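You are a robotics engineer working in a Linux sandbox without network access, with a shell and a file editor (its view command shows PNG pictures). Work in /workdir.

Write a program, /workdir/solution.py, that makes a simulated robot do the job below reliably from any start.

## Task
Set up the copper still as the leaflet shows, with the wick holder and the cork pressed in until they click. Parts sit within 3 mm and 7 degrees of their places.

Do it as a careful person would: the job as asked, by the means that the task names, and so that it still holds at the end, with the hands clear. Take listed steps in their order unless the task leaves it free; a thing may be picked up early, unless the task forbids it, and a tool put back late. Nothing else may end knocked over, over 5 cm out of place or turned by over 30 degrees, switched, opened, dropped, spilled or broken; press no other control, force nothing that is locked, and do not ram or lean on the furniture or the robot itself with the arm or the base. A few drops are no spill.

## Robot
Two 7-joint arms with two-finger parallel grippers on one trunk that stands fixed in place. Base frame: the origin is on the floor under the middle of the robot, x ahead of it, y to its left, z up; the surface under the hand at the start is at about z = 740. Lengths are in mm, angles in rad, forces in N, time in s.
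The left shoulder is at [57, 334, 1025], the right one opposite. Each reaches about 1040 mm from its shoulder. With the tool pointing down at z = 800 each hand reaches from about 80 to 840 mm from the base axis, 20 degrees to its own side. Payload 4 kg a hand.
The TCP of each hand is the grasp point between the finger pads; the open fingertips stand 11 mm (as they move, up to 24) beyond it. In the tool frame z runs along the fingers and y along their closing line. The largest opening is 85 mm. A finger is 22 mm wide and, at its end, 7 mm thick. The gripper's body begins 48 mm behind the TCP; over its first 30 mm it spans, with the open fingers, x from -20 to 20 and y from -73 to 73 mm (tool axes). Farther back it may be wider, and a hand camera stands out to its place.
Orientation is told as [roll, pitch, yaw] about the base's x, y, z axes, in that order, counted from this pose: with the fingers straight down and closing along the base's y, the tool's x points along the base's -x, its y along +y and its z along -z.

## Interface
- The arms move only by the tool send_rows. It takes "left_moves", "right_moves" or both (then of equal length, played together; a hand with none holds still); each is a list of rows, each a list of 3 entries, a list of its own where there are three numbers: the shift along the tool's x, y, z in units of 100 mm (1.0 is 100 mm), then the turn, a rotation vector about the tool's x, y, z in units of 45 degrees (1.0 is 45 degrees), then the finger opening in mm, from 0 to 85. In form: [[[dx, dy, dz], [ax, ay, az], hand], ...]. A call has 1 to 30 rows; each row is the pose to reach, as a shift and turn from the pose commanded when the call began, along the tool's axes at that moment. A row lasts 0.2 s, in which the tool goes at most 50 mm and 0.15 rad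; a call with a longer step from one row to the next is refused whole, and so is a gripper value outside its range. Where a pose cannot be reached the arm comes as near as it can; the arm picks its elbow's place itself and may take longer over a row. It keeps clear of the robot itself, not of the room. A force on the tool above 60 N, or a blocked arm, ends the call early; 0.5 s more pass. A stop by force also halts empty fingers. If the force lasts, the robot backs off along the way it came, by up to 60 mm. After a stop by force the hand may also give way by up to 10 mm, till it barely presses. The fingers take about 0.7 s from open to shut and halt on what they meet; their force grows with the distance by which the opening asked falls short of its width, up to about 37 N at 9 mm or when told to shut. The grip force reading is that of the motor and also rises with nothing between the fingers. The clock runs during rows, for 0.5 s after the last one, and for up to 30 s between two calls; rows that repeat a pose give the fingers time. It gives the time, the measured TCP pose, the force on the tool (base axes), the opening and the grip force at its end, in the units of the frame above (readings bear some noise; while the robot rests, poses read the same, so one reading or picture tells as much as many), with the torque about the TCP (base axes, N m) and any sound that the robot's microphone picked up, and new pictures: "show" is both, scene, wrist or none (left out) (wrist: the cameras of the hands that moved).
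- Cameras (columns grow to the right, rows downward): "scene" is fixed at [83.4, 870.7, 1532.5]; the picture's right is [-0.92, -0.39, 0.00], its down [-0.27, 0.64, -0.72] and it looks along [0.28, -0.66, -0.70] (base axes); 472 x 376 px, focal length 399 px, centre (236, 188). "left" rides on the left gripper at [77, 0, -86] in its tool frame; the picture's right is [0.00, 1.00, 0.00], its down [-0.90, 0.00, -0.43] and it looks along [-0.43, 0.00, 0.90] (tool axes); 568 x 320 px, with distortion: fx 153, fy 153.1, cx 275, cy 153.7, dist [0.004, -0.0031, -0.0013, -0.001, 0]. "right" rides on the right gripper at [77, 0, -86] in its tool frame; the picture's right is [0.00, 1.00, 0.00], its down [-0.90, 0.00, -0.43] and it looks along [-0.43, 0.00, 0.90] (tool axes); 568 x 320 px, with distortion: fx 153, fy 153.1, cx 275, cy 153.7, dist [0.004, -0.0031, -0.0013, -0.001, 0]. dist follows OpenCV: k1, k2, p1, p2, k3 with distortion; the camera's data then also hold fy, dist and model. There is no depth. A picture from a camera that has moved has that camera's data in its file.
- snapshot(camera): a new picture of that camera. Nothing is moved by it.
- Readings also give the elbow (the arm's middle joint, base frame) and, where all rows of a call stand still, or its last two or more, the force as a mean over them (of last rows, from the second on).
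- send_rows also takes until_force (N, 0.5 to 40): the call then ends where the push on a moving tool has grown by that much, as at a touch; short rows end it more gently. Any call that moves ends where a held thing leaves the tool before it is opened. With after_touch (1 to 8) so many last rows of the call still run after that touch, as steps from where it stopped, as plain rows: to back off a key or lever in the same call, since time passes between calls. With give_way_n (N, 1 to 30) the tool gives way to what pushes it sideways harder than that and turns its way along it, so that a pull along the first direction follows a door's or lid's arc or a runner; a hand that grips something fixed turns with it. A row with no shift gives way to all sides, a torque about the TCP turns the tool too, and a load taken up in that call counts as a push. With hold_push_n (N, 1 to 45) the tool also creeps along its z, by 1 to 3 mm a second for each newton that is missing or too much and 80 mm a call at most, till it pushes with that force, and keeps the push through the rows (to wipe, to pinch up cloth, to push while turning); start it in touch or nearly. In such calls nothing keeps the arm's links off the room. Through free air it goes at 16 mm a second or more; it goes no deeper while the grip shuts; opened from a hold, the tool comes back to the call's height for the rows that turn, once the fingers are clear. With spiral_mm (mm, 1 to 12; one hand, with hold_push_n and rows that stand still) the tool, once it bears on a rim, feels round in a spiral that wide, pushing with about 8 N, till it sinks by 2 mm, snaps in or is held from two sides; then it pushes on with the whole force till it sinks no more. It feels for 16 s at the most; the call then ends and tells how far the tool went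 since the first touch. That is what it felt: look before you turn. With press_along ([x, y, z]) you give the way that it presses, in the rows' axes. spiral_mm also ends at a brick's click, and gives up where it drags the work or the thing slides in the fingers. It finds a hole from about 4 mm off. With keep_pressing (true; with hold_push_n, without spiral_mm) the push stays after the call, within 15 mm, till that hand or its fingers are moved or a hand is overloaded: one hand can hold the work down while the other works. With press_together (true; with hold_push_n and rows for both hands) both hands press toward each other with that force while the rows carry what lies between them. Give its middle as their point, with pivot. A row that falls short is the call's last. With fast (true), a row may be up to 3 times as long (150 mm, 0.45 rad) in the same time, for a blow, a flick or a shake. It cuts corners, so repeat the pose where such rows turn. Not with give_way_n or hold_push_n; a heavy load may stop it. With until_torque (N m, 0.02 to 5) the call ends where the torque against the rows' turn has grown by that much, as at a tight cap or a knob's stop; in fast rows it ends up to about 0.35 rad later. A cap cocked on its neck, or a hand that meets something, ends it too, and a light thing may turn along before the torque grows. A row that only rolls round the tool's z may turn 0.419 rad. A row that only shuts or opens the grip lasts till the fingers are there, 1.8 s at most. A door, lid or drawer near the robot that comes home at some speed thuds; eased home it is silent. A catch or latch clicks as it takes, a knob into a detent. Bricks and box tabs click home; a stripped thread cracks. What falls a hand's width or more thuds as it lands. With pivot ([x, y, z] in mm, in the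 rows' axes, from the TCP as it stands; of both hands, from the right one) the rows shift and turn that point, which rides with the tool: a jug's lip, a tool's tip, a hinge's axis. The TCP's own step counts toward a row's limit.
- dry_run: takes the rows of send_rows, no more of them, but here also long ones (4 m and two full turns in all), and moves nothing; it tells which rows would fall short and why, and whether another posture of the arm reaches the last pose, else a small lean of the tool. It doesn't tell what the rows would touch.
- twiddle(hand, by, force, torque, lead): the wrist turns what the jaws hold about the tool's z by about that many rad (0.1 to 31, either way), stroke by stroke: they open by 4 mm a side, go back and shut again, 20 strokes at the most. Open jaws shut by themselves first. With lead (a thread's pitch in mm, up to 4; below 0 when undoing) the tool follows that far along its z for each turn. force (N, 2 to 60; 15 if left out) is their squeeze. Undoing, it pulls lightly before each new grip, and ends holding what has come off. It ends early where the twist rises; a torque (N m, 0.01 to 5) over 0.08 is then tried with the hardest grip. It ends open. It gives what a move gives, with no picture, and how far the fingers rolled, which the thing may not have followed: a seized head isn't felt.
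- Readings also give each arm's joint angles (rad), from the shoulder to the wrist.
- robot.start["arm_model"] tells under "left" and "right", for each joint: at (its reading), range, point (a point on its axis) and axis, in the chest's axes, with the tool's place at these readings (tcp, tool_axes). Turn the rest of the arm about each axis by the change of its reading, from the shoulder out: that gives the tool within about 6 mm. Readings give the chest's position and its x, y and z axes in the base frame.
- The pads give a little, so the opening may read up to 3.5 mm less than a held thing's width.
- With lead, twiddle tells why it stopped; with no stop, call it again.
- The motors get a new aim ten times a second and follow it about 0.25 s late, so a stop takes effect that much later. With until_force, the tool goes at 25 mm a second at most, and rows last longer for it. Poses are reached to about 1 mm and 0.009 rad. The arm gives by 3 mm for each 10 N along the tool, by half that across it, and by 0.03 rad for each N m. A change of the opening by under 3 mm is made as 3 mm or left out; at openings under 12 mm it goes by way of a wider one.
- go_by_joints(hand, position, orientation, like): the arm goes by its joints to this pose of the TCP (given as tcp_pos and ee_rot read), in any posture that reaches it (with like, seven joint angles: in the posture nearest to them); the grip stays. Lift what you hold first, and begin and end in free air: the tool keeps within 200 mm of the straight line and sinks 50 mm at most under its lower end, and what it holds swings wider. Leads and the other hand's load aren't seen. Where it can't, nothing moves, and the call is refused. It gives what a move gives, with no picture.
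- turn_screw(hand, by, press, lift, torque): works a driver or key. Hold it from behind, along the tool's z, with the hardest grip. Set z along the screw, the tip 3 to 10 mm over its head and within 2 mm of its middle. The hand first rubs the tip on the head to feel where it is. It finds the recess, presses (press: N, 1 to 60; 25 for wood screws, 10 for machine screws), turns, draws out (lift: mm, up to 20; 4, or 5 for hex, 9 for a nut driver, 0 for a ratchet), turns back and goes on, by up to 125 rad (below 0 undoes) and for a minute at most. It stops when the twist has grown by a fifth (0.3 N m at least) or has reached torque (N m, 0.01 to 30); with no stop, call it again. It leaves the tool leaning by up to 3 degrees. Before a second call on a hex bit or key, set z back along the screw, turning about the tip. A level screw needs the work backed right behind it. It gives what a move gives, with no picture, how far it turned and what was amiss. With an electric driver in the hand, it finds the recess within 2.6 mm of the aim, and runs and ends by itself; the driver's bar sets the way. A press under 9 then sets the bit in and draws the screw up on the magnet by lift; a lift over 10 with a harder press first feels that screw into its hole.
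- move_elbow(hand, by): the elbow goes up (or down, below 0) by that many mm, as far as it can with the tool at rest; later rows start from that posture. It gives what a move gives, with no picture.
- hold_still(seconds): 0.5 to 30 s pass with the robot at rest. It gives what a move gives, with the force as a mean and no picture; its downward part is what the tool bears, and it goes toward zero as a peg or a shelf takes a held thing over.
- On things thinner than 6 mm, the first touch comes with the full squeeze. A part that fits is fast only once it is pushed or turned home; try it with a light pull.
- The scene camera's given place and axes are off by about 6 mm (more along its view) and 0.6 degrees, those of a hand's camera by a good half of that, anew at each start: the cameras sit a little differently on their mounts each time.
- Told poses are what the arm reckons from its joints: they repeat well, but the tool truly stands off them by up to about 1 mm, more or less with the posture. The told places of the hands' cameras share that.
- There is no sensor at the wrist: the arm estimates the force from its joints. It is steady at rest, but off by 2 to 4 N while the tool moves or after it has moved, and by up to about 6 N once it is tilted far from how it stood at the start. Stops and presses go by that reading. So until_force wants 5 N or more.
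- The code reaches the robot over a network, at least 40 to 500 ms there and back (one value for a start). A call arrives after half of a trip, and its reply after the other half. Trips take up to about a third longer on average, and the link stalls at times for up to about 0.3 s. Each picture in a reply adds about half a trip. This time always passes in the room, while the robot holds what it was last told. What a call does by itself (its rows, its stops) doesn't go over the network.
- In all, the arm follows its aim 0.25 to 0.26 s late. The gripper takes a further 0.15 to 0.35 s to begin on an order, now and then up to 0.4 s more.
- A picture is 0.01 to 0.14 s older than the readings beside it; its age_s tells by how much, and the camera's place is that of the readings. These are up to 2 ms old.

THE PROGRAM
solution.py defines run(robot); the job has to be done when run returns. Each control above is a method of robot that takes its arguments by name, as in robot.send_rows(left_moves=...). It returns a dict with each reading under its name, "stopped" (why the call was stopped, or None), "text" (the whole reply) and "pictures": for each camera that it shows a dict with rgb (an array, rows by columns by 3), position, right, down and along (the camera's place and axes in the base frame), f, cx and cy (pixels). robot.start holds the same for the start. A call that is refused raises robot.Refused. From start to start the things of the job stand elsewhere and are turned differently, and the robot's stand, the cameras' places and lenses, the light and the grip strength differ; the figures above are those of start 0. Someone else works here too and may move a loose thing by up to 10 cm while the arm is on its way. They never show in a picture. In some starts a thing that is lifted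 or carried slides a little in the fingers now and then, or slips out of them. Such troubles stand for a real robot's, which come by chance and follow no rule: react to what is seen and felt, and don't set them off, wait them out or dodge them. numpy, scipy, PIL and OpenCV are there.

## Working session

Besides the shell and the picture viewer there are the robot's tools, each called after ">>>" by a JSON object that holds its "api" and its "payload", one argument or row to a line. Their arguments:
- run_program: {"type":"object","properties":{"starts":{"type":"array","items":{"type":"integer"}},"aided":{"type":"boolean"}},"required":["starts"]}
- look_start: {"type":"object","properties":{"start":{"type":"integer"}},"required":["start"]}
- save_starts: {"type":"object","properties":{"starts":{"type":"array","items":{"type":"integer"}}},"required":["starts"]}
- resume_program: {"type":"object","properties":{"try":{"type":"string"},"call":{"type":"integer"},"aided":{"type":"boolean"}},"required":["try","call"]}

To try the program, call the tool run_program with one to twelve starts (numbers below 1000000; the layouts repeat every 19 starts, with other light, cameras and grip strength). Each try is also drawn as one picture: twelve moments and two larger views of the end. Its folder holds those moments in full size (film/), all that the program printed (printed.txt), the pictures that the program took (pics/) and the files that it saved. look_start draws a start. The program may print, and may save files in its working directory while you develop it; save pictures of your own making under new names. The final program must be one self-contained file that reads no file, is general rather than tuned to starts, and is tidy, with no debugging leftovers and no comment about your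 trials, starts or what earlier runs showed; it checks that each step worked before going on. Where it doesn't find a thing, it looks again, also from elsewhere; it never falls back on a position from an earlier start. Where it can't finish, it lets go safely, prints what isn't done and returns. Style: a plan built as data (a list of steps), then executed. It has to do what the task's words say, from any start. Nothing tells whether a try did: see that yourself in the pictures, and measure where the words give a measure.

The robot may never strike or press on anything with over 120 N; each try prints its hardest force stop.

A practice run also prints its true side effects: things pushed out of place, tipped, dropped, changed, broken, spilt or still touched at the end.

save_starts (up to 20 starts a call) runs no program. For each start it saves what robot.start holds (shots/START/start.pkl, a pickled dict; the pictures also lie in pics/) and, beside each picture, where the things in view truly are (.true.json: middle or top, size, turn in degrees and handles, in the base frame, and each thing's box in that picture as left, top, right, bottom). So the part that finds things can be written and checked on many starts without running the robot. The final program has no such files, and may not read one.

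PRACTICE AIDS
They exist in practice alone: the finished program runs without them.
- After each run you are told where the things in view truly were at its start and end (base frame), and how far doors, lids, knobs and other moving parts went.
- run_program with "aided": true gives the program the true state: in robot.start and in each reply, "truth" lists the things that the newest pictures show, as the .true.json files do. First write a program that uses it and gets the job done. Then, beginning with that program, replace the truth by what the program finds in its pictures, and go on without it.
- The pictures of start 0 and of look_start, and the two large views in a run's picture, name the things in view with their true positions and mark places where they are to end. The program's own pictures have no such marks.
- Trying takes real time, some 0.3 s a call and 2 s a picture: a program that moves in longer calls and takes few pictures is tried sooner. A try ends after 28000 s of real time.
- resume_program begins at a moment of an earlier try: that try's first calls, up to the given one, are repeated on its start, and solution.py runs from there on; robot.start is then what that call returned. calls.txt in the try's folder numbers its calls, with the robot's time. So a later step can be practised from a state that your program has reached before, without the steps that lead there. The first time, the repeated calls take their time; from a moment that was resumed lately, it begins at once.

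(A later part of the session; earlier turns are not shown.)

```bash
cd /workdir; cat src/60_hand.py
```

```text
# ---------------------------------------------------------------- arms

WRIST = np.array([0.0, 0.0, -310.0])      # where the wrist's axes meet, in the tool's frame
ROOMY = 10.0                              # the clearance that is kept on the way
LEEWAY = 0.2                              # the angle that is kept from the joints' ends


class Chain:
    """An arm's joints, to foresee its postures."""

    def __init__(self, model, chest):
        self.rest, self.limits = np.array(model["at"]), np.array(model["range"])
        self.points, self.axes = np.array(model["point"]) + chest, unit(model["axis"])
        self.tool = pose(np.array(model["tcp"]) + chest, np.array(model["tool_axes"]).T)
        self.shoulder = np.r_[self.points[0, :2], self.points[1, 2]]
        self.upper, self.lower = np.linalg.norm(self.points[[3, 5]] - self.points[[1, 3]], axis=1)

    def forward(self, joints):
        """The tool's pose, and a point on each joint's axis with that axis."""
        rotation, shift, points, axes = np.eye(3), np.zeros(3), [], []
        for point, axis, angle in zip(self.points, self.axes, joints - self.rest):
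            points.append(rotation @ point + shift)
            axes.append(rotation @ axis)
            rotation = rotation @ turn(axis * angle)
            shift = points[-1] - rotation @ point
        return pose(shift, rotation) @ self.tool, np.array(points), np.array(axes)

    def spine(self, joints):
        return self.forward(joints)[1][[1, 3, 5, 6]]

    def in_reach(self, goal):
        return 265 < np.linalg.norm(carry(goal, WRIST) - self.shoulder) < self.upper + self.lower - 16

    def step(self, joints, goal, free=1.0):
        """The least change of the free joints that brings the tool to a goal close by, or None."""
        for _ in range(10):
            tool, points, axes = self.forward(joints)
            miss = np.r_[(goal[:3, 3] - tool[:3, 3]) / 300, cv2.Rodrigues(goal[:3, :3] @ tool[:3, :3].T)[0][:, 0]]
            if np.linalg.norm(miss) < 3e-3:
                return joints
            rates = np.vstack([np.cross(axes, tool[:3, 3] - points).T / 300, axes.T]) * free
            change = rates.T @ np.linalg.solve(rates @ rates.T + 1e-4 * np.eye(6), miss)
            joints = joints + change / max(1, 2 * np.abs(change).max())
        return None

    def posture(self, goal):
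        """The joints that bring the tool to the goal with the elbow straight up, or None."""
        if not self.in_reach(goal):
            return None
        out = carry(goal, WRIST) - self.shoulder
        a, b, c = self.upper, self.lower, np.linalg.norm(out)
        pitch = np.arccos(out[2] / c) - np.arccos((a * a + c * c - b * b) / (2 * a * c))
        bend = np.arccos((c * c - a * a - b * b) / (2 * a * b))
        joints = np.array([np.arctan2(out[1], out[0]) * self.axes[0, 2], pitch, 0, bend, 0, 0, 0])
        tool, _, axes = self.forward(joints)
        joints[4] = angle_about(axes[4], np.cross(axes[5], tool[:3, 2]), goal[:3, 2])
        joints[5] = np.arccos(np.clip(tool[:3, 2] @ goal[:3, 2], -1, 1))
        tool, _, axes = self.forward(joints)
        joints[6] = angle_about(axes[6], tool[:3, 0], goal[:3, 0])
        joints = self.step(joints, goal, np.arange(7) != 2)
        return None if joints is None else wrap(joints)

    def arc(self, postures, goal, pace):
        """The tool's poses, row by row, on an even way of the joints through these postures."""
        tools = [self.forward(joints)[0] for a, b in zip(postures, postures[1:])
                 for joints in np.linspace(a, b, int(np.abs(b - a).max() / 0.1) + 2)[1:]]
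        tools = [self.forward(postures[0])[0], *tools[:-1], goal]
        return [p for a, b in zip(tools, tools[1:]) for p in between(a, b, pace - 6, 0.12)]

    def leeway(self, joints):
        """The least angle that is left to any joint's end.  A stretched elbow, a wrist that is stretched or bent
        backward and an upper arm that stands upright and twisted count as such, as they may swing round."""
        if joints is None:
            return -1.0
        return min((joints - self.limits[:, 0]).min(), (self.limits[:, 1] - joints).min(),
                   joints[3] - 0.15, joints[5] - 0.1, 2.1 - abs(joints[4]), 0.7 + 2 * abs(joints[1]) - abs(joints[2]))


def between(start, goal, pace, swing=0.14, least=1):
    """Evenly spaced poses after the start up to the goal, at most a pace and a swing apart."""
    shift, spin = goal[:3, 3] - start[:3, 3], turn_vector(goal[:3, :3] @ start[:3, :3].T)
    count = int(np.ceil(max(np.linalg.norm(shift) / pace, np.linalg.norm(spin) / swing, least)))
    return [pose(start[:3, 3] + shift * s, turn(spin * s) @ start[:3, :3])
            for s in np.arange(1, count + 1) / count]


def sweep(start, goal, corners_on_way, yaw, pace):
    """Poses from the start over some points to the goal, resting a row at each of them.  The tool turns
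    on the legs that are not upright, going round the vertical by the given yaw."""
    points = np.array([start[:3, 3], *corners_on_way, goal[:3, 3]])
    legs = np.diff(points, axis=0)
    level = np.linalg.norm(legs[:, :2], axis=1) + 1e-3 * (np.arange(len(legs)) == len(legs) // 2)
    marks = np.r_[0, np.cumsum(level) / level.sum()]
    lean = turn_vector(turn(-UP * yaw) @ goal[:3, :3] @ start[:3, :3].T)
    poses = []
    for point, leg, before, after in zip(points, legs, marks, marks[1:]):
        count = np.ceil(max(np.linalg.norm(leg) / pace, (after - before) * np.linalg.norm(UP * yaw + lean) / 0.125))
        for s in np.arange(1, count + 1) / max(count, 1):
            share = before + s * (after - before)
            poses.append(pose(point + s * leg, turn(UP * yaw * share) @ turn(lean * share) @ start[:3, :3]))
        poses += poses[-1:] * int(count > 0)
    return poses[:-1] or [goal]


class Link:
    """The robot, the newest of its readings, and how many clicks it has heard."""

    def __init__(self, robot):
        self.robot, self.readings, self.clicks = robot, robot.start, 0

    def call(self, control, **arguments):
        try:
            reply = getattr(self.robot, control)(**arguments)
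        except self.robot.Refused as reason:
            raise Refusal(f"{control} was refused: {reason}") from reason
        if "left_tcp_pos" in reply:
            self.readings = reply
        self.clicks += any(sound in str(reply.get("heard")) for sound in ("snap", "click"))
        return reply


class Hand:
    """One arm with its gripper and camera.  It moves only while the other one is parked or stands by."""

    def __init__(self, link, name):
        self.link, self.name, self.mount = link, name, Mount()
        self.side = 1 if name == "left" else -1
        self.chain = Chain(link.readings["arm_model"][name], np.array(link.readings["chest position"]))
        self.aim, self.opening = self.pose, 85.0
        self.room = self.other = None
        self.load = self.hold = None      # the thing in the fingers, and its pose in the tool's frame
        self.home = pose((345, 55 + 345 * self.side, 1070), tool_axes(self.side * np.pi / 2))
        self.aloft = self.chain.posture(self.home) * (1, 0, 0, 0, 0, 0, 1) + (0, 0, 0, 1.35, 0, 0.45, 0)
        spine = np.vstack([self.chain.spine(self.aloft), self.chain.forward(self.aloft)[0][:3, 3]])
        self.parked = Obstacle(np.vstack([np.linspace(a, b, 12) for a, b in zip(spine, spine[1:])]), 75)
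        self.foot = Obstacle(self.chain.shoulder + np.outer(np.arange(-300, 30, 30), UP), 60)
        self.is_parked = self.adrift = False
        self.failures = 0      # at the present step

    def reading(self, what):
        return np.array(self.link.readings[f"{self.name}_{what}"], float)

    @property
    def pose(self):
        return pose(self.reading("tcp_pos"),
                    Rotation.from_euler("xyz", self.reading("ee_rot")).as_matrix() @ tool_axes(0))

    @property
    def gap(self):
        return float(self.reading("finger_gap"))

    # -- what is in the way

    def boxes(self):
        """Boxes round the hand: with its load, which may slide a little, or else at the opening
        that it has and the one that it is to have."""
        boxes = [finger_boxes(self.gap), HAND_BOXES]
        if self.load:
            points = self.load.shape.points
            for slab in np.array_split(carry(self.hold, points[np.argsort(points[:, 2])]), 3):
                boxes.append([[slab.min(0) - (7, 0, 0), slab.max(0) + (7, 0, 9)]])
        elif abs(self.opening - self.gap) > 3:
            boxes.append(finger_boxes(self.opening))
        return np.vstack(boxes)

    def clearance(self, tool, boxes, floor=None):
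        obstacles = [*self.room.bodies(), self.other.parked, self.other.foot, self.foot]
        return self.room.clearance(tool, boxes, obstacles, floor or self.room.floor)

    def has_room(self, tool, opening):
        """Whether the hand itself can be at a pose and open there."""
        boxes = np.vstack([finger_boxes(self.gap), finger_boxes(opening), HAND_BOXES])
        return self.clearance(tool, boxes, TABLE - 1) > -1 and self.ease(self.chain.posture(tool)) > LEEWAY / 2

    def ease(self, joints, margin=5.0):
        """The leeway of a posture; below 0 if the arm comes within the margin of something in it."""
        leeway, obstacles = self.chain.leeway(joints), [*self.room.bodies(), self.other.parked]
        if leeway > 0 and self.room.arm_clearance(self.chain.spine(joints), obstacles) < margin:
            return -1.0
        return leeway

    def passable(self, poses, margin):
        """Whether the hand can go through these poses from where it is.  Straight above the way's ends
        it keeps the margin, or the room that it has at them; from there on more and more."""
        boxes, joints = self.boxes(), self.reading("joint angles")
        if not all(map(self.chain.in_reach, poses[2:])):
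            return False
        ends = [(end, min(margin, self.clearance(end, boxes) - 1)) for end in (self.aim, poses[-1])]
        for p in (p for a, b in zip([self.aim, *poses], poses) for p in between(a, b, 2 * ROOMY)):
            needs = [least + np.linalg.norm((p - end)[:2, 3]) / 8 + 15 * np.linalg.norm((p - end)[:3, :3])
                     for end, least in ends]
            if self.clearance(p, boxes) < min(ROOMY, *needs):
                return False
        least = min(LEEWAY / 2, self.ease(joints) - 0.02)
        for p in poses:
            joints = self.chain.step(joints, p)
            if joints is None or self.ease(joints) < least:
                return False
        return True

    def route(self, goal, patience=0):
        """Rows that lead to the goal, as low and as short as there is room for, or None."""
        there = self.chain.posture(goal)
        if there is None:
            return None
        here, start = self.reading("joint angles"), self.aim
        swing = (there - here) @ (1, 0, -1, 0, 0, 0, 1) * self.chain.axes[0, 2]      # roughly the turn about the vertical
        yaw = swing + wrap(heading_of(goal) - heading_of(start) - swing)
        a, b = start[:3, 3], goal[:3, 3]
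        top = max(a[2], b[2])
        ways = [[]] + [[(*a[:2], top + up), (*b[:2], top + up)] for up in (0, 35, 70, 120, 180)]
        chance, pace = np.random.default_rng(0), 36 if self.load else 46
        detours, postures = [], [there]
        for _ in range(patience):
            bearing, out = self.side * chance.uniform(-1.1, 0.5), chance.uniform(300, 580)
            hub = (*(self.chain.shoulder[:2] + out * np.array([np.cos(bearing), np.sin(bearing)])),
                   chance.uniform(860, 1130))
            detours.append([a + UP * chance.choice([0, 30, 70]), hub, b + UP * chance.choice([0, 30, 70])])
            postures.append((here + there) / 2 + chance.normal((0, -0.3, 0, 0, 0, 0, 0), 0.25))
        detours.sort(key=lambda way: np.linalg.norm(np.diff([a, *way, b], axis=0), axis=1).sum())
        for margin in (ROOMY, 2.0):
            for poses in itertools.chain((sweep(start, goal, way, yaw, pace) for way in ways + detours),
                                         (self.chain.arc([here, via, there], goal, pace) for via in postures)):
                if self.passable(poses, margin):
                    return poses
        return None

    # -- moving

    def send(self, poses, **options):
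        """One call of rows.  Returns the reply; "done" in it tells that no stop or limit cut it short."""
        steps = [inverse(self.aim) @ p for p in poses]
        rows = [[(s[:3, 3] / 100).tolist(), (turn_vector(s[:3, :3]) / (np.pi / 4)).tolist(), float(self.opening)]
                for s in steps]
        reply = self.link.call("send_rows", **{f"{self.name}_moves": rows}, **options)
        reply["done"] = not reply["stopped"] and "out of reach" not in reply["text"]
        if reply["done"]:
            self.aim = poses[-1]
        elif "until_force" in options:
            way = unit((poses[-1] - self.aim)[:3, 3])
            self.aim = shifted(self.aim, way * (way @ (self.pose - self.aim)[:3, 3]))
        else:
            self.aim = self.pose
        self.adrift |= not reply["done"]
        self.mind_load(reply)
        return reply

    def mind_load(self, reply):
        thing = self.load
        if thing:
            thing.put(self.pose @ self.hold)
            if "left the tool" in (reply["stopped"] or "") or self.gap < 2.5:
                self.load = None
                self.room.lose(thing)
                raise Trouble(f"the {thing.name} slipped out of the fingers")

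    def follow(self, poses):
        """Through these poses, with more rows where a joint would have to hurry and the elbow might stray."""
        joints, rows = self.reading("joint angles"), []
        for before, after in zip([self.aim, *poses], poses):
            then = self.chain.step(joints, after)
            then = joints if then is None else then
            rows += between(before, after, 49, 0.149, np.clip(np.abs(then - joints).max() / 0.17, 1, 4))
            joints = then
        for row in range(0, len(rows), 23):
            reply = self.send(rows[row:row + 23])
            if not reply["done"]:
                raise Trouble(f"the {self.name} arm was stopped: {reply['stopped'] or 'out of reach'}")

    def feel_to(self, goal, pace, force):
        """Straight toward a pose till the push grows by that force; returns how far above it the tool is."""
        poses = between(self.aim, goal, pace)
        for row in range(0, len(poses), 30):
            if not self.send(poses[row:row + 30], until_force=force)["done"]:
                break
        return self.pose[2, 3] - goal[2, 3]

    def clear_above(self, tool, least=0.0):
        """The lowest pose straight above a tool's from which the hand can travel, or else the roomiest in reach."""
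        boxes, tried = self.boxes(), []
        for above in (shifted(tool, UP * up) for up in np.arange(least, 200, 5)):
            if tried and (tried[-1][0] > ROOMY + 2 or self.chain.leeway(self.chain.posture(above)) < LEEWAY / 2):
                break
            tried.append((self.clearance(above, boxes), above))
        return max(tried, key=first)[1]

    def rise(self):
        """Up into free air."""
        goal = self.clear_above(self.aim, 10 + max(0.0, (self.pose - self.aim)[2, 3]))
        self.follow(list(filter(self.chain.in_reach, between(self.aim, goal, 14))))
        if self.adrift:      # after a stop or a push, where the arm is told to be is only roughly known
            self.by_joints(self.aim, self.reading("joint angles"))

    def by_joints(self, goal, like):
        turned_by = Rotation.from_matrix(goal[:3, :3] @ tool_axes(0)).as_euler("xyz")
        reply = self.link.call("go_by_joints", hand=self.name, position=goal[:3, 3].tolist(),
                               orientation=turned_by.tolist(), like=like.tolist())
        self.aim, self.adrift = self.pose if reply["stopped"] else goal, False
        self.mind_load(reply)

    def settle_elbow(self, goal):
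        """To the goal, with the elbow straight up."""
        self.by_joints(goal, self.chain.posture(goal))

    def bear_down(self, force, depth):
        """Presses down, step by step, till the push reaches a force (half of it after a click) or the tool has
        sunk by a depth; then eases off.  The arm yields outward under a push, so it is aimed inward by as much."""
        tool, points, axes = self.chain.forward(self.reading("joint angles"))
        rates = np.cross(axes, tool[:3, 3] - points)
        give = 0.36 * (rates.T @ rates[:, 2]) / (rates[:, 2] @ rates[:, 2]) * (1, 1, 0)      # mm for each N
        start, bottom, clicks, push = self.aim, self.pose[2, 3] - depth, self.link.clicks, 0.0
        for down in np.arange(2, depth + 1.3 * force, 2):
            done = self.send([shifted(start, -UP * down - give * (push + 3))])["done"]
            push = max(self.reading("force")[2], 0)
            note("bear", down, (self.pose - start)[:3, 3], self.reading("force"), self.link.readings.get("heard") or "")  # DEV
            if not done or self.pose[2, 3] < bottom or push > force / (1 + (self.link.clicks > clicks)):
                break
        self.send(between(self.aim, shifted(start, UP * ((self.aim - start)[2, 3] + 0.6 * push) - 3 * give), 4))
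        note("eased", (self.pose - start)[:3, 3], self.reading("force"))  # DEV
        self.adrift = True

    def push(self, poses=None, **options):
        """Presses down lightly, where it stands or while it goes through some poses."""
        reply = self.send(poses or [self.aim] * 10, hold_push_n=8,
                          press_along=(-UP @ self.aim[:3, :3]).tolist(), **options)
        self.aim, self.adrift = self.pose, True
        return reply

    def wiggle(self):
        """Presses lightly while it goes round a small circle and twists to and fro."""
        angles = np.linspace(0, 2 * WHOLE, 25)[1:]
        swell = np.minimum(np.minimum(angles, angles[-1] - angles) / 2, 1)
        motions = [np.array([1.3 * np.cos(a), 1.3 * np.sin(a), 0, 0, 0, 0.02 * np.sin(1.5 * a)]) for a in angles]
        return self.push([moved(self.aim, size * motion, self.load.middle) for motion, size in zip(motions, swell)])

    def mind_elbow(self, twist=0.5):
        """Brings the elbow up again if it has swung to the side by a twist of the upper arm."""
        if abs(self.reading("joint angles")[2]) > twist:
            if self.clearance(self.aim, self.boxes()) > 2 * ROOMY and self.chain.posture(self.aim) is not None:
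                with contextlib.suppress(Refusal):
                    return self.settle_elbow(self.aim)
            self.mind_load(self.link.call("move_elbow", hand=self.name, by=300))

    def go_home(self):
        if np.linalg.norm((self.home - self.aim)[:3, 3]) > 1:
            self.mind_elbow()
            self.follow(self.route(self.home, 100) or between(self.aim, self.home, 20))

    def travel(self, goal):
        """To any pose in free air; where there is no way from here, by way of the home pose."""
        for prepare in (self.take_turn, partial(self.mind_elbow, 0.05), self.go_home, partial(self.mind_elbow, 0.05)):
            prepare()
            poses = self.route(goal, 60)
            if poses:
                self.follow(poses)
                return self.mind_elbow()
        raise Trouble(f"the {self.name} arm finds no free way")

    def park(self):
        """Lifts the arm high above the table, out of the other one's way, unless it stands by."""
        if not self.is_parked and self.name not in self.room.things:
            self.go_home()
            self.by_joints(self.chain.forward(self.aloft)[0], self.aloft)
            self.is_parked = True

    def stand_by(self):
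        """Stays as it is till its next turn, as a thing in the room."""
        spine = carry(inverse(self.pose), self.chain.spine(self.reading("joint angles")))
        pieces = [Block(*box, IRON) for box in np.vstack([finger_boxes(self.gap), HAND_BOXES])]
        pieces += [rod(start, end, 55, IRON) for start, end in zip(spine[1:], spine[2:])]
        self.room.add(Thing(self.name, Shape(*pieces), self.pose))

    def give_way(self):
        """Lets go of what the other hand has taken hold of, and leaves."""
        self.other.stand_by()
        self.take_turn()
        self.load = None
        self.grip(self.gap + 20)
        self.follow(between(self.aim, self.aim @ pose((0, 0, -80)), 10))
        self.park()
        self.other.take_turn()

    def take_turn(self):
        self.other.park()
        self.room.things.pop(self.name, None)
        if self.is_parked:
            self.settle_elbow(self.home)
            self.is_parked = False
        self.mind_elbow()

    def grip(self, opening):
        self.opening = opening
        return self.send([self.aim])

    # -- looking

    def look(self):
        reply = self.link.call("snapshot", camera=self.name)
        return Shot(reply["pictures"][self.name], self.pose, self.gap, self.mount, bool(self.load))

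    def look_at(self, target, distance, slant=0.0, facing=None):
        """A picture of a point from about that distance, along a line about that far off the vertical,
        if it can be had.  facing: the yaw that the line should have."""
        self.take_turn()
        options = []
        for yaw, far, off, steep in itertools.product(
                np.arange(12) * np.pi / 6 + (facing or 0), (1, 1.25, 1.6, 2.1),
                (-0.15, -0.45, 0.1), {slant, -slant, 0.3, -0.3, 0.6, -0.6, 0.9}):
            axes = tool_axes(yaw, steep + off)
            line = turn(UP * yaw) @ (np.sin(steep), 0, -np.cos(steep))
            tool = pose(target - far * distance * line - axes @ CAMERA_AT, axes)
            cost = (2.5 * np.log(far) + 3.5 * abs(abs(steep) - slant) + 0.5 * abs(off + 0.1) + 0.3 * abs(steep + off)
                    + np.linalg.norm(tool[:3, 3] - self.aim[:3, 3]) / 600
                    + (0.12 * (3 - np.trace(axes.T @ self.aim[:3, :3])) if facing is None
                       else 1.2 * abs(wrap(yaw + np.pi * (steep < 0) - facing))))
            if self.chain.in_reach(tool):
                options.append((cost, tool))
        boxes, tries = self.boxes(), 0
        for _, tool in sorted(options, key=lambda option: option[0]):
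            if self.clearance(tool, boxes) > ROOMY + 2 and self.ease(self.chain.posture(tool)) > LEEWAY + 0.1:
                poses, tries = self.route(tool, 10), tries + 1
                if poses:
                    self.follow(poses)
                    self.mind_elbow()
                    return self.look()
                if tries > 12:
                    break
        raise Trouble(f"the {self.name} camera can't get a view")
```

```bash
cd /workdir; cat src/70_survey.py src/75_grasp.py
```

```text
# ---------------------------------------------------------------- getting to know the table

def best_fit(evidence, shots, shape, rest, period, outline=None, count=4):
    """Of a large shape's likeliest places the one where its edges fit best, as (quality, pose)."""
    found = [(0.0, None)]
    for score, place in evidence.matches(shape, rest, period, count):
        place, support = fit(outline or shape, place, shots, 15 * ON_TABLE + 0.1 * TURNING, spreads=(4, 3, 2, 1.5, 1))
        found.append((score + support, place))
    return max(found, key=lambda pair: pair[0])


class Crew:
    """Both hands, and what is known of the room."""

    def __init__(self, robot):
        self.link = Link(robot)
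        self.hands = [Hand(self.link, "left"), Hand(self.link, "right")]
        self.hands[0].other, self.hands[1].other = self.hands[::-1]
        self.room = None
        self.fitted = []           # the parts that sit on the board
        self.unracked = set()      # those that have left their racks
        self.doubted = set()       # those that have been given up for lost before
        self.haunts = {}           # for a part, the holes that it may have fallen into
        self.chance = np.random.default_rng(0)

    def others(self, thing):
        return [other for other in self.room.things.values() if other is not thing]

    def nearest(self, point):
        return sorted(self.hands, key=lambda hand: np.linalg.norm(point[:2] - hand.chain.shoulder[:2]))

    def overview(self):
        """Finds the table, the leaflet and the board from high above."""
        shots = [hand.look() for hand in self.hands]
        for hand in self.hands:
            hand.settle_elbow(hand.home)
            shots.append(hand.look())
        for slant in (0.6, 0.9, 0.3):
            self.know_table(Evidence(shots, (0, -1000), (1400, 1100), 6, 0).table())
            middle = self.room.table.mean(0)
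            for hand in self.hands:
                shots.append(hand.look_at(np.r_[middle + (120, 130 * hand.side), TABLE + 60], 450, slant, -0.4 * hand.side))
            evidence = Evidence(shots, (0, -1000), (1400, 1100), 6, 110)
            self.know_table(evidence.table())
            evidence.rule_out(~evidence.inside(self.room.table))
            upright, leaflet = best_fit(evidence, shots, LEAFLET_FOOT, pose(yaw=-0.7) @ LEAFLET_REST, 1.4, LEAFLET)
            flat, board = best_fit(evidence, shots, BOARD, np.eye(4), 2 * np.pi)
            note("overview", self.room.table.min(0).round(), self.room.table.max(0).round(), round(upright, 2), leaflet[:2, 3].round(), round(flat, 2), board[:2, 3].round(), round(np.degrees(yaw_of(board))))  # DEV
            if min(upright, flat) > 0.55:
                self.room.add(Thing("leaflet", LEAFLET, leaflet, 8))
                self.room.add(Thing("board", BOARD, board))
                self.room.floor = TABLE + TALLEST
                return
        raise Trouble("the board or the leaflet is not to be seen")

    def know_table(self, table):
        if table is None:
            raise Trouble("the table is not to be seen")
        self.room = Room(table)
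        for hand in self.hands:
            hand.room = self.room

    def move_board(self, place):
        """The board is at this place, and with it all that sits on it."""
        board, place = self.room.things["board"], pose((*place[:2, 3], TABLE), yaw=yaw_of(place))
        for thing in (self.room.things[name] for name in self.fitted):
            thing.put(place @ inverse(board.pose) @ thing.pose)
        board.put(place)

    def find_board(self, hand):
        """Finds the board anew, from high above."""
        board = self.room.things["board"]
        shots = [hand.look_at(board.middle, 420, slant) for slant in (0.0, 0.5)]
        evidence = Evidence(shots, board.middle[:2] - 330, board.middle[:2] + 330, 6, 110)
        quality, place = best_fit(evidence, shots, BOARD, np.eye(4), WHOLE)
        note("seek", "board", round(quality, 2), place[:2, 3] - board.pose[:2, 3]) if place is not None else 0  # DEV
        if quality < 0.55:
            raise Trouble("the board is not to be seen")
        self.move_board(place @ pose(yaw=np.pi * (place[:3, 0] @ board.pose[:3, 0] < 0)))

    def calibrate(self, hand):
        """Corrects how the hand's camera sits, by views of the board from several sides."""
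        board = self.room.things["board"]
        for more in (0, 0.3, -0.3):
            bearing = np.arctan2(*(board.middle - hand.chain.shoulder)[1::-1]) + more
            shots = [hand.look_at(board.middle, 210, slant, bearing + hand.side * yaw)
                     for yaw, slant in ((0.6, 0.7), (1.6, 0.15), (3.0, 0.0), (4.4, 0.3), (5.5, 0.55))]
            fits = []
            for flip in (0, np.pi):
                hand.mount.fix = np.eye(4)
                place, support = fit(BOARD, board.pose @ pose(yaw=flip), shots, 10 * ON_TABLE + 0.05 * TURNING,
                                     mount=hand.mount, spreads=(9, 7, 6, 5, 4, 3, 2, 1.5, 1, 1, 0.7))
                fits.append((support, place, hand.mount.fix))
            support, place, hand.mount.fix = max(fits, key=first)
            note("calibrate", [round(f[0], 2) for f in fits], place[:2, 3].round(1), hand.mount.fix[:3, 3].round(1), np.degrees(turn_vector(hand.mount.fix[:3, :3])).round(2))  # DEV
            if support > 0.5:
                self.move_board(place)
                return shots
            hand.mount.fix = np.eye(4)
            self.find_board(hand)
        raise Trouble(f"the {hand.name} camera's views of the board do not agree")

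    def scan(self, hand, scatter=0.0):
        """Pictures from above of the hand's half of the table, from places that are scattered by so much."""
        low, high = self.room.table.min(0), self.room.table.max(0)
        leaflet, shots = self.room.things["leaflet"], []
        for column, y in enumerate((low[1] + high[1]) / 2 + hand.side * np.array([95, 290, 485])):
            for x in (low[0] + np.array([90, 275, 460]))[::1 if column % 2 else -1]:
                target = np.r_[(x, y) + self.chance.uniform(-scatter, scatter, 2), TABLE + 20]
                behind, beside, _ = carry(inverse(pose(leaflet.pose[:3, 3], yaw=yaw_of(leaflet.pose))), target)
                if abs(beside) < 210 and behind > -40:
                    target[0] -= behind + 40
                shots.append(hand.look_at(target, 235))
        return shots

    def recognise(self, shots, anyhow, low=(0, -2000), high=(2000, 2000)):
        """Enters those of the missing things that these pictures show within a stretch of the table:
        in their usual rests, or else lying anyhow, which takes a close look."""
        room, known = self.room, self.room.things.values()
        evidence = Evidence(shots, np.maximum(low, room.table.min(0) - (50, 0)), np.minimum(high, room.table.max(0)),
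                            2.5, TALLEST, known, room.table)
        if not anyhow:
            evidence.rule_out(evidence.inside(room.things["board"].body.points))
        racks = {name: racked(name, self.unracked) for name in room.missing if name in RACKS}
        for _, whole in identify(racks, evidence, shots, known):
            rack, parts = RACKS[whole.name]
            room.add(Thing(whole.name, rack, whole.pose))
            for name in sorted(parts.keys() - self.unracked):
                room.add(Thing(name, KINDS[name].shape, whole.pose @ pose(parts[name])))
        loose = {name: KINDS[name] for name in room.missing if name in KINDS}
        if not anyhow:
            for _, thing in identify(loose, evidence, shots, known):
                room.add(thing)
            return
        guesses, tried = [], []
        for name, kind in loose.items():
            guesses += guesses_for(name, kind, evidence, shots, known, True)
            fits = [home_in(kind, place, shots, known) for place in self.haunts.get(name, ())]
            guesses += [(quality, Thing(name, kind.shape, place)) for quality, place in fits if quality > LIKELY]
        for _, thing in sorted(guesses, key=first, reverse=True):
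            settled = [other for other in tried if other.name == thing.name or other in known]
            if thing.name in room.missing and len(tried) < 3 * len(loose) and not any(overlap(thing, o) for o in settled):
                note("seek", thing.name, round(_, 2), thing.middle, np.degrees(tilt_of(thing.pose)).round())  # DEV
                tried.append(thing)
                with contextlib.suppress(Trouble):
                    self.examine(thing)

    def examine(self, thing):
        """Looks at a part from close by and from several sides to tell how it lies."""
        hand, kind = self.nearest(thing.middle)[0], KINDS[thing.name]
        bearing = np.arctan2(*(thing.middle - hand.chain.shoulder)[1::-1]) + self.chance.uniform(-0.4, 0.4)
        shots = [hand.look_at(thing.middle, 110 + thing.shape.reach, slant, bearing + hand.side * yaw)
                 for slant, yaw in ((0.65, 0.7), (0.0, 2.0), (0.65, 3.6))]
        haunts = [place for place in self.haunts.get(thing.name, ())
                  if np.linalg.norm(carry(place, thing.shape.middle) - thing.middle) < thing.shape.reach]
        quality, place = lie_of(kind, [thing.pose, *haunts], shots, self.others(thing))
        note("examine", thing.name, round(quality, 2), carry(place, thing.shape.middle), "moved", carry(place, thing.shape.middle) - thing.middle, "tilt", np.degrees([tilt_of(thing.pose), tilt_of(place), np.arccos(min(1, place[:3, 2] @ thing.pose[:3, 2]))]).round(), show=[(thing.name, place)], shots=3, before=thing.pose)  # DEV
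        if quality < SURE - 0.04 or overlap(Thing(thing.name, thing.shape, place), self.room.things["leaflet"]):
            self.room.lose(thing)
            raise Trouble(f"the {thing.name} is not where it seemed to be")
        thing.put(place)
        self.room.add(thing)

    def rack_of(self, name):
        """The name of the rack that a part still stands in, or else its own."""
        return next((rack for rack, (_, parts) in RACKS.items() if name in parts.keys() - self.unracked), name)

    def lose(self, thing):
        """Gives a thing up for lost; the first time, together with the rack that it stands in."""
        if thing.name in self.doubted:
            self.unracked.add(thing.name)
        self.doubted.add(thing.name)
        whole = self.room.things.get(self.rack_of(thing.name), thing)
        for name in [name for name in self.room.things if self.rack_of(name) == whole.name]:
            del self.room.things[name]
        self.room.lose(whole)

    def take_stock(self, shots):
        """Gives up for lost what one of these pictures shows not to be in its place on the table."""
        for name in [name for name in [*RACKS, *LOOSE] if name not in [*self.fitted, *self.doubted]]:
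            thing = self.room.things.get(name)
            if thing and any(gone_from(shot, thing, self.others(thing)) for shot in shots):
                self.lose(thing)

    def seek(self):
        """Looks for the missing things: round where they were, then all over the table."""
        room = self.room
        for name, around in list(room.missing.items()):
            if around is None or name not in room.missing:
                continue
            hand, bearing = self.nearest(around)[0], self.chance.uniform(0, WHOLE)
            offsets = [(0, 0, 0), *(turn(UP * bearing) @ offset for offset in thirds(80))]
            shots = [hand.look_at(np.r_[(around + offset)[:2], TABLE + 20], 235) for offset in offsets]
            self.take_stock(shots)
            self.recognise(shots, True, around[:2] - 220, around[:2] + 220)
        for scatter in (30, 60):
            if room.missing:
                self.recognise([shot for hand in self.hands for shot in self.scan(hand, scatter)], True)
        note("TROUBLE", "not found", *room.missing) if room.missing else 0  # DEV
        room.missing, room.floor = {}, TABLE + 15

    def survey(self):
        """Finds all that is on the table."""
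        self.overview()
        shots = [shot for hand in self.hands[::-1] for shot in self.calibrate(hand) + self.scan(hand)]
        self.room.missing = dict.fromkeys([*RACKS, *LOOSE])
        self.recognise(shots, False)
        self.take_stock(shots)


# ---------------------------------------------------------------- choosing how to take a part

@dataclass(eq=False)
class Hold:
    """One way of having a part in the fingers: the tool's pose in the part's frame, the part's width,
    and the middle and the length of the line along which the pads touch it."""
    cost: float
    shape: Shape
    tool: np.ndarray
    width: float
    pivot: np.ndarray
    contact: float

    @cached_property
    def clean(self):
        """Whether nothing but the pads touches the part."""
        boxes = np.vstack([finger_boxes(self.width + 3), HAND_BOXES])
        return box_clearance(boxes, carry(inverse(self.tool), self.shape.points)) > 1

    def heft(self, place):
        """What it costs that the part's weight, which goes by its surface, tries to swing it between the pads."""
        lever = np.cross(self.shape.centre - self.pivot, place[2, :3]) @ self.tool[:3, 1]
        return (len(self.shape.points) * lever / self.contact / 4600) ** 2


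@dataclass
class Berth:
    """Where a part is while it is taken or let go of, and how wide the fingers open there."""
    cost: float
    place: np.ndarray
    opening: float


@dataclass
class Transfer:
    """Which hand takes a part how, where from and where to."""
    cost: float
    hand: Hand
    hold: Hold
    start: Berth
    end: Berth


def family_of(shape, grip, axes):
    """The holds with these tool axes in which the pads get enough of a grip's line, the best first."""
    line, family = np.linspace(grip.start, grip.end, 60), []
    line, span = line[np.argsort(line @ axes[:, 2])], np.linalg.norm(line[-1] - line[0])
    sideways = (line[-1] - line[0]) @ axes[:, 2] < span / 2
    step, along = 1.5 if span < 14 else 3.0, (line - line[0]) @ axes[:, 0] * sideways
    offsets = np.array(list(itertools.product(np.arange(along.min() - 12, along.max() + 13, step), (0,),
                                              np.arange(-3, 9 + min(span, 20), step))))
    x, _, z = np.moveaxis((line - line[0]) @ axes - offsets[:, None], -1, 0)
    touches = (np.abs(x) < PAD - 1) & (z < -1) & (z > -30)
    contacts = touches.mean(1) * span
    for i in np.flatnonzero(contacts > grip.least):
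        aside, deep = x[i, touches[i]].mean(), -z[i, touches[i]].mean()
        cost = grip.doubt + 10 / contacts[i] + (aside / 8) ** 2 + 2 / deep + deep / 60
        tool = pose(line[0] + axes @ (offsets[i] - UP * fingertip(grip.width)), axes)
        family.append(Hold(cost, shape, tool, grip.width, line[touches[i]].mean(0), contacts[i]))
    return sorted(family, key=lambda hold: hold.cost)


@lru_cache(maxsize=None)
def holds_of(kind):
    """The ways of holding a part, in families that have the tool turned alike."""
    families = [family_of(kind.shape, grip, turn(grip.turned) @ tool_axes(flip, lean)) for grip in kind.grips
                for flip in ((0, np.pi) if kind.period or not grip.leans else (0,))
                for lean in (np.arange(-12, 13) / 4 if grip.leans else (0,))]
    return [family for family in families if family]


def spins_of(kind, place):
    """The poses that a part at this place has when it is turned into itself."""
    if kind.period:
        return [place @ pose(yaw=yaw) for yaw in np.arange(0, WHOLE - 0.1, kind.period)]
    level, count = (np.arctan2(place[2, 1], place[2, 0]), 96) if tilt_of(place) > 0.1 else (-yaw_of(place), 36)
    return [place @ pose(yaw=level + yaw) for yaw in np.arange(count) * WHOLE / count]


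@lru_cache(maxsize=None)
def hand_skin(width, opening):
    """Points on the open fingers; and on the whole hand, with the fingertips as they close to a width."""
    fingers = np.vstack([skin(*box, 4.0) for box in finger_boxes(opening)[[0, 1, 5, 6]]])
    coarse = np.vstack([finger_boxes(opening)[[2, 3, 4, 7, 8, 9]], HAND_BOXES]) + [[-3], [3]]
    others = [skin(*box, 4.0) for box in finger_boxes(width)[::5]] + [skin(*box, 12.0) for box in coarse]
    return len(fingers), np.vstack([fingers, *others]).T.astype(np.float32)


class Site:
    """A place where a part is to be taken or left, straight from above.  It keeps how high
    the hand has to stay round it, for several clearances."""
    CLEARANCES, DREADS = (1.5, 3, 5, 8), (np.inf, 4.0, 1.0, 0.3, 0.0)
    SPAN = 330

    def __init__(self, room, thing, place, rise=50.0):
        self.kind, self.rise = KINDS[thing.name], rise
        self.places = np.array(spins_of(self.kind, place))
        self.corner = np.r_[place[:2, 3] - self.SPAN - 0.5, 0]
        others = self.relief(np.vstack([body.points + UP * 2 * body.margin for body in room.bodies([thing])]), 13)
        self.heights = np.stack([cv2.dilate(others, disc(c)).ravel() + c / 2.5 for c in self.CLEARANCES])
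        self.own = cv2.dilate(self.relief(carry(place, thing.shape.points), 5), disc(1)).ravel()
        self.turns, self.strain, self.berth = map(lru_cache(maxsize=None), (self.turns, self.strain, self.berth))

    def relief(self, points, gap):
        """The greatest height of the points over each square millimetre, with narrow gaps closed."""
        heights = np.full((2 * self.SPAN,) * 2, TABLE, np.float32)
        cells = (points - self.corner)[:, :2].astype(int)
        within = ((cells >= 0) & (cells < 2 * self.SPAN)).all(1)
        np.maximum.at(heights, tuple(cells[within].T), points[within, 2].astype(np.float32))
        return cv2.morphologyEx(heights, cv2.MORPH_CLOSE, np.ones((gap, gap)))

    def crowding(self, tool, width, opening):
        """What it costs that the hand comes near to things."""
        fingers, points = hand_skin(width, opening)
        x, y, z = np.float32(tool[:3, :3]) @ points + np.float32(tool[:3, 3] - self.corner)[:, None]
        cells = x.astype(int) * 2 * self.SPAN + y.astype(int)
        if (z[:fingers] < self.own.take(cells[:fingers])).any():
            return np.inf
        return self.DREADS[(z > self.heights.take(cells, axis=1, mode="clip")).all(1).sum()]

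    def turns(self, hand, lead):
        """The part's spins that suit a family of holds, the likeliest first, with what their slants cost."""
        tools = self.places @ lead.tool
        outward = unit((tools[0, :3, 3] - hand.chain.shoulder) * (1, 1, 0))
        tilts, rolls = np.arccos(np.clip(-tools[:, 2, 2], -1, 1)), np.abs(tools[:, 2, 1])
        costs = 0.7 * tilts ** 2 + 0.1 * (1 - tools[:, :3, 0] @ outward) + 5 * rolls ** 2
        return [(costs[i], i) for i in np.argsort(costs) if tilts[i] < 1.65 and (rolls[i] < 0.55 or len(tools) == 1)]

    def strain(self, hand, lead, spin):
        """What the arm's posture costs for a family of holds, down there and above."""
        tools = [shifted(self.places[spin] @ lead.tool, UP * up) for up in (self.rise, 0)]
        if not hand.chain.in_reach(tools[0]) or hand.clearance(tools[0], HAND_BOXES) < ROOMY + 2:
            return np.inf
        postures = [hand.chain.posture(tool) for tool in tools]
        for margin, cost in ((25, 0.0), (8, 2.5)):
            ease = min(hand.ease(joints, margin) for joints in postures)
            if ease > 0:
                return cost + 2 * max(0, 0.55 - ease) if ease > LEEWAY else np.inf
        return np.inf

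    def berth(self, hand, lead, hold):
        """The best way for a hand to be here with a hold, or None."""
        best, limit = None, 8.0
        tips = carry(hold.tool, corners(finger_boxes(hold.width)[::5]).reshape(-1, 3))
        lowest = (self.places[:, 2, :3] @ tips.T).min(1) + self.places[:, 2, 3]
        for slant, spin in self.turns(hand, lead):
            if slant >= limit:
                break
            place = self.places[spin]
            base = slant + self.strain(hand, lead, spin) + hold.heft(place) if lowest[spin] > TABLE + 0.6 else np.inf
            for extra, pinch in ((6, 1.2), (10, 0.3), (15, 0.0)):
                if base + pinch < limit:
                    opening = min(max(hold.width + extra, 14), 85)
                    cost = base + pinch + self.crowding(place @ hold.tool, hold.width, opening)
                    if cost < limit:
                        best, limit = Berth(cost, place, opening), cost - 0.03
        return best


def plan_transfer(hands, here, there, limit, backward=False):
    """The best way under the limit for one of the hands to bring a part from one site to another, or None.
    backward: the second site is the likelier one to rule a hold out."""
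    best, options = None, []
    for family, hand in itertools.product(holds_of(here.kind), hands):
        turns = [site.turns(hand, family[0]) for site in (here, there)]
        if all(turns):
            whim = hand.failures // 2 * (1 + np.sin(1e3 * family[0].cost * hand.failures))      # after failures, try otherwise
            options.append((family[0].cost + turns[0][0][0] + turns[1][0][0] + whim, family, hand))
    for least, family, hand in sorted(options, key=first):
        sites, lead = (there, here) if backward else (here, there), family[0]
        if least >= limit or not all(any(site.strain(hand, lead, spin) < np.inf for _, spin in site.turns(hand, lead))
                                     for site in sites):
            continue
        for hold in family:
            cost, berths = least + hold.cost - lead.cost, []
            for site in sites:
                berth = cost < limit and hold.clean and site.berth(hand, lead, hold)
                cost += berth.cost - site.turns(hand, lead)[0][0] if berth else np.inf
                berths.append(berth)
            if cost < limit:
                best, limit = Transfer(cost, hand, hold, *berths[::-1 if backward else 1]), 0.93 * cost
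    return best


def free_spots(room, thing):
    """Open places on the table, those that are roomy and near to the thing first."""
    others = np.vstack([body.points[::3, :2] for body in room.bodies([thing])])
    low, high = np.sort(room.table, axis=0)[1:3] + np.outer((1, -1), (45, 70)) + np.outer((1, -1), (1, 1)) * thing.shape.reach
    grid = np.stack(np.meshgrid(*[np.arange(a, b, 25) for a, b in zip(low, high)]), -1).reshape(-1, 2)
    free = cKDTree(others).query(grid)[0] - thing.shape.reach
    worth = (np.minimum(free, 110) - np.linalg.norm(grid - thing.middle[:2], axis=1) / 8
             - np.maximum(np.linalg.norm(np.abs(grid) - (57, 250), axis=1) - 520, 0))
    spots = []
    for i in np.argsort(-worth):
        if free[i] > 20 and len(spots) < 6 and all(np.linalg.norm(grid[i] - spot) > 90 for spot in spots):
            spots.append(grid[i])
    return spots


def stops_at(room, thing, spot, rest):
    """The sites on a spot of the table where a thing rests so, turned this way and that."""
    for yaw in np.arange(0, max(KINDS[thing.name].period_at(rest), 0.1), np.pi / 3):
        place = pose(yaw=yaw) @ rest
        yield Site(room, thing, shifted(place, (*(spot - carry(place, thing.shape.middle)[:2]), TABLE)))


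def plan_tipping(hands, thing, here, tilts, limit):
    """The best way to set a thing down in the open at the first of these tilts that can be had, or None."""
    best, room = None, hands[0].room
    for tilt in tilts:
        for spot in free_spots(room, thing)[:4]:
            for stop in stops_at(room, thing, spot, tipped(thing.shape, tilt)):
                best = plan_transfer(hands, here, stop, 0.9 * best.cost if best else limit) or best
        if best:
            break
    return best


def plan_relay(hands, thing, here, there, limit):
    """The best way to set a thing down in the open so that it can be brought on from there, or None.
    With no site to bring it to, it is to be stood up on the spot."""
    best, room = None, hands[0].room
    like_now = sorted(here.kind.steady, key=lambda rest: abs(tilt_of(rest) - min(tilt_of(thing.pose), np.pi / 2)))
    for rest, spot in itertools.product(like_now, free_spots(room, thing)):
        goal = there or next(stops_at(room, thing, spot, np.eye(4)))
        for stop in stops_at(room, thing, spot, rest):
            relay = plan_transfer(hands, here, stop, limit - 1.5)
            onward = relay and plan_transfer(hands, stop, goal, limit - relay.cost, backward=True)
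            if onward:
                best, limit = relay, 0.9 * (relay.cost + onward.cost)
                best.total = relay.cost + onward.cost  # DEV
        if best:
            return best
    return None


def plan_handover(hands, thing, here, there, limit):
    """The best way to hold a thing upright in the air, clear of the board, for the other hand to bring it on."""
    best, room = None, hands[0].room
    spots = itertools.product((360, 440, 520), (-150, 0, 150))
    for spot in sorted(spots, key=lambda spot: -np.linalg.norm(room.things["board"].middle[:2] - spot)):
        for yaw in np.arange(4) * np.pi / 2:
            meeting = Site(room, thing, pose((*spot, TABLE + 220), yaw=yaw))
            meeting.own[:] = TABLE      # a finger may be under the thing, as it leaves backward
            offer = plan_transfer(hands, here, meeting, limit - 1.5, backward=True)
            onward = offer and plan_transfer([offer.hand.other], meeting, there, limit - offer.cost)
            if onward:
                best, limit = offer, 0.9 * (offer.cost + onward.cost)
        if best:
            return best
    return None
```

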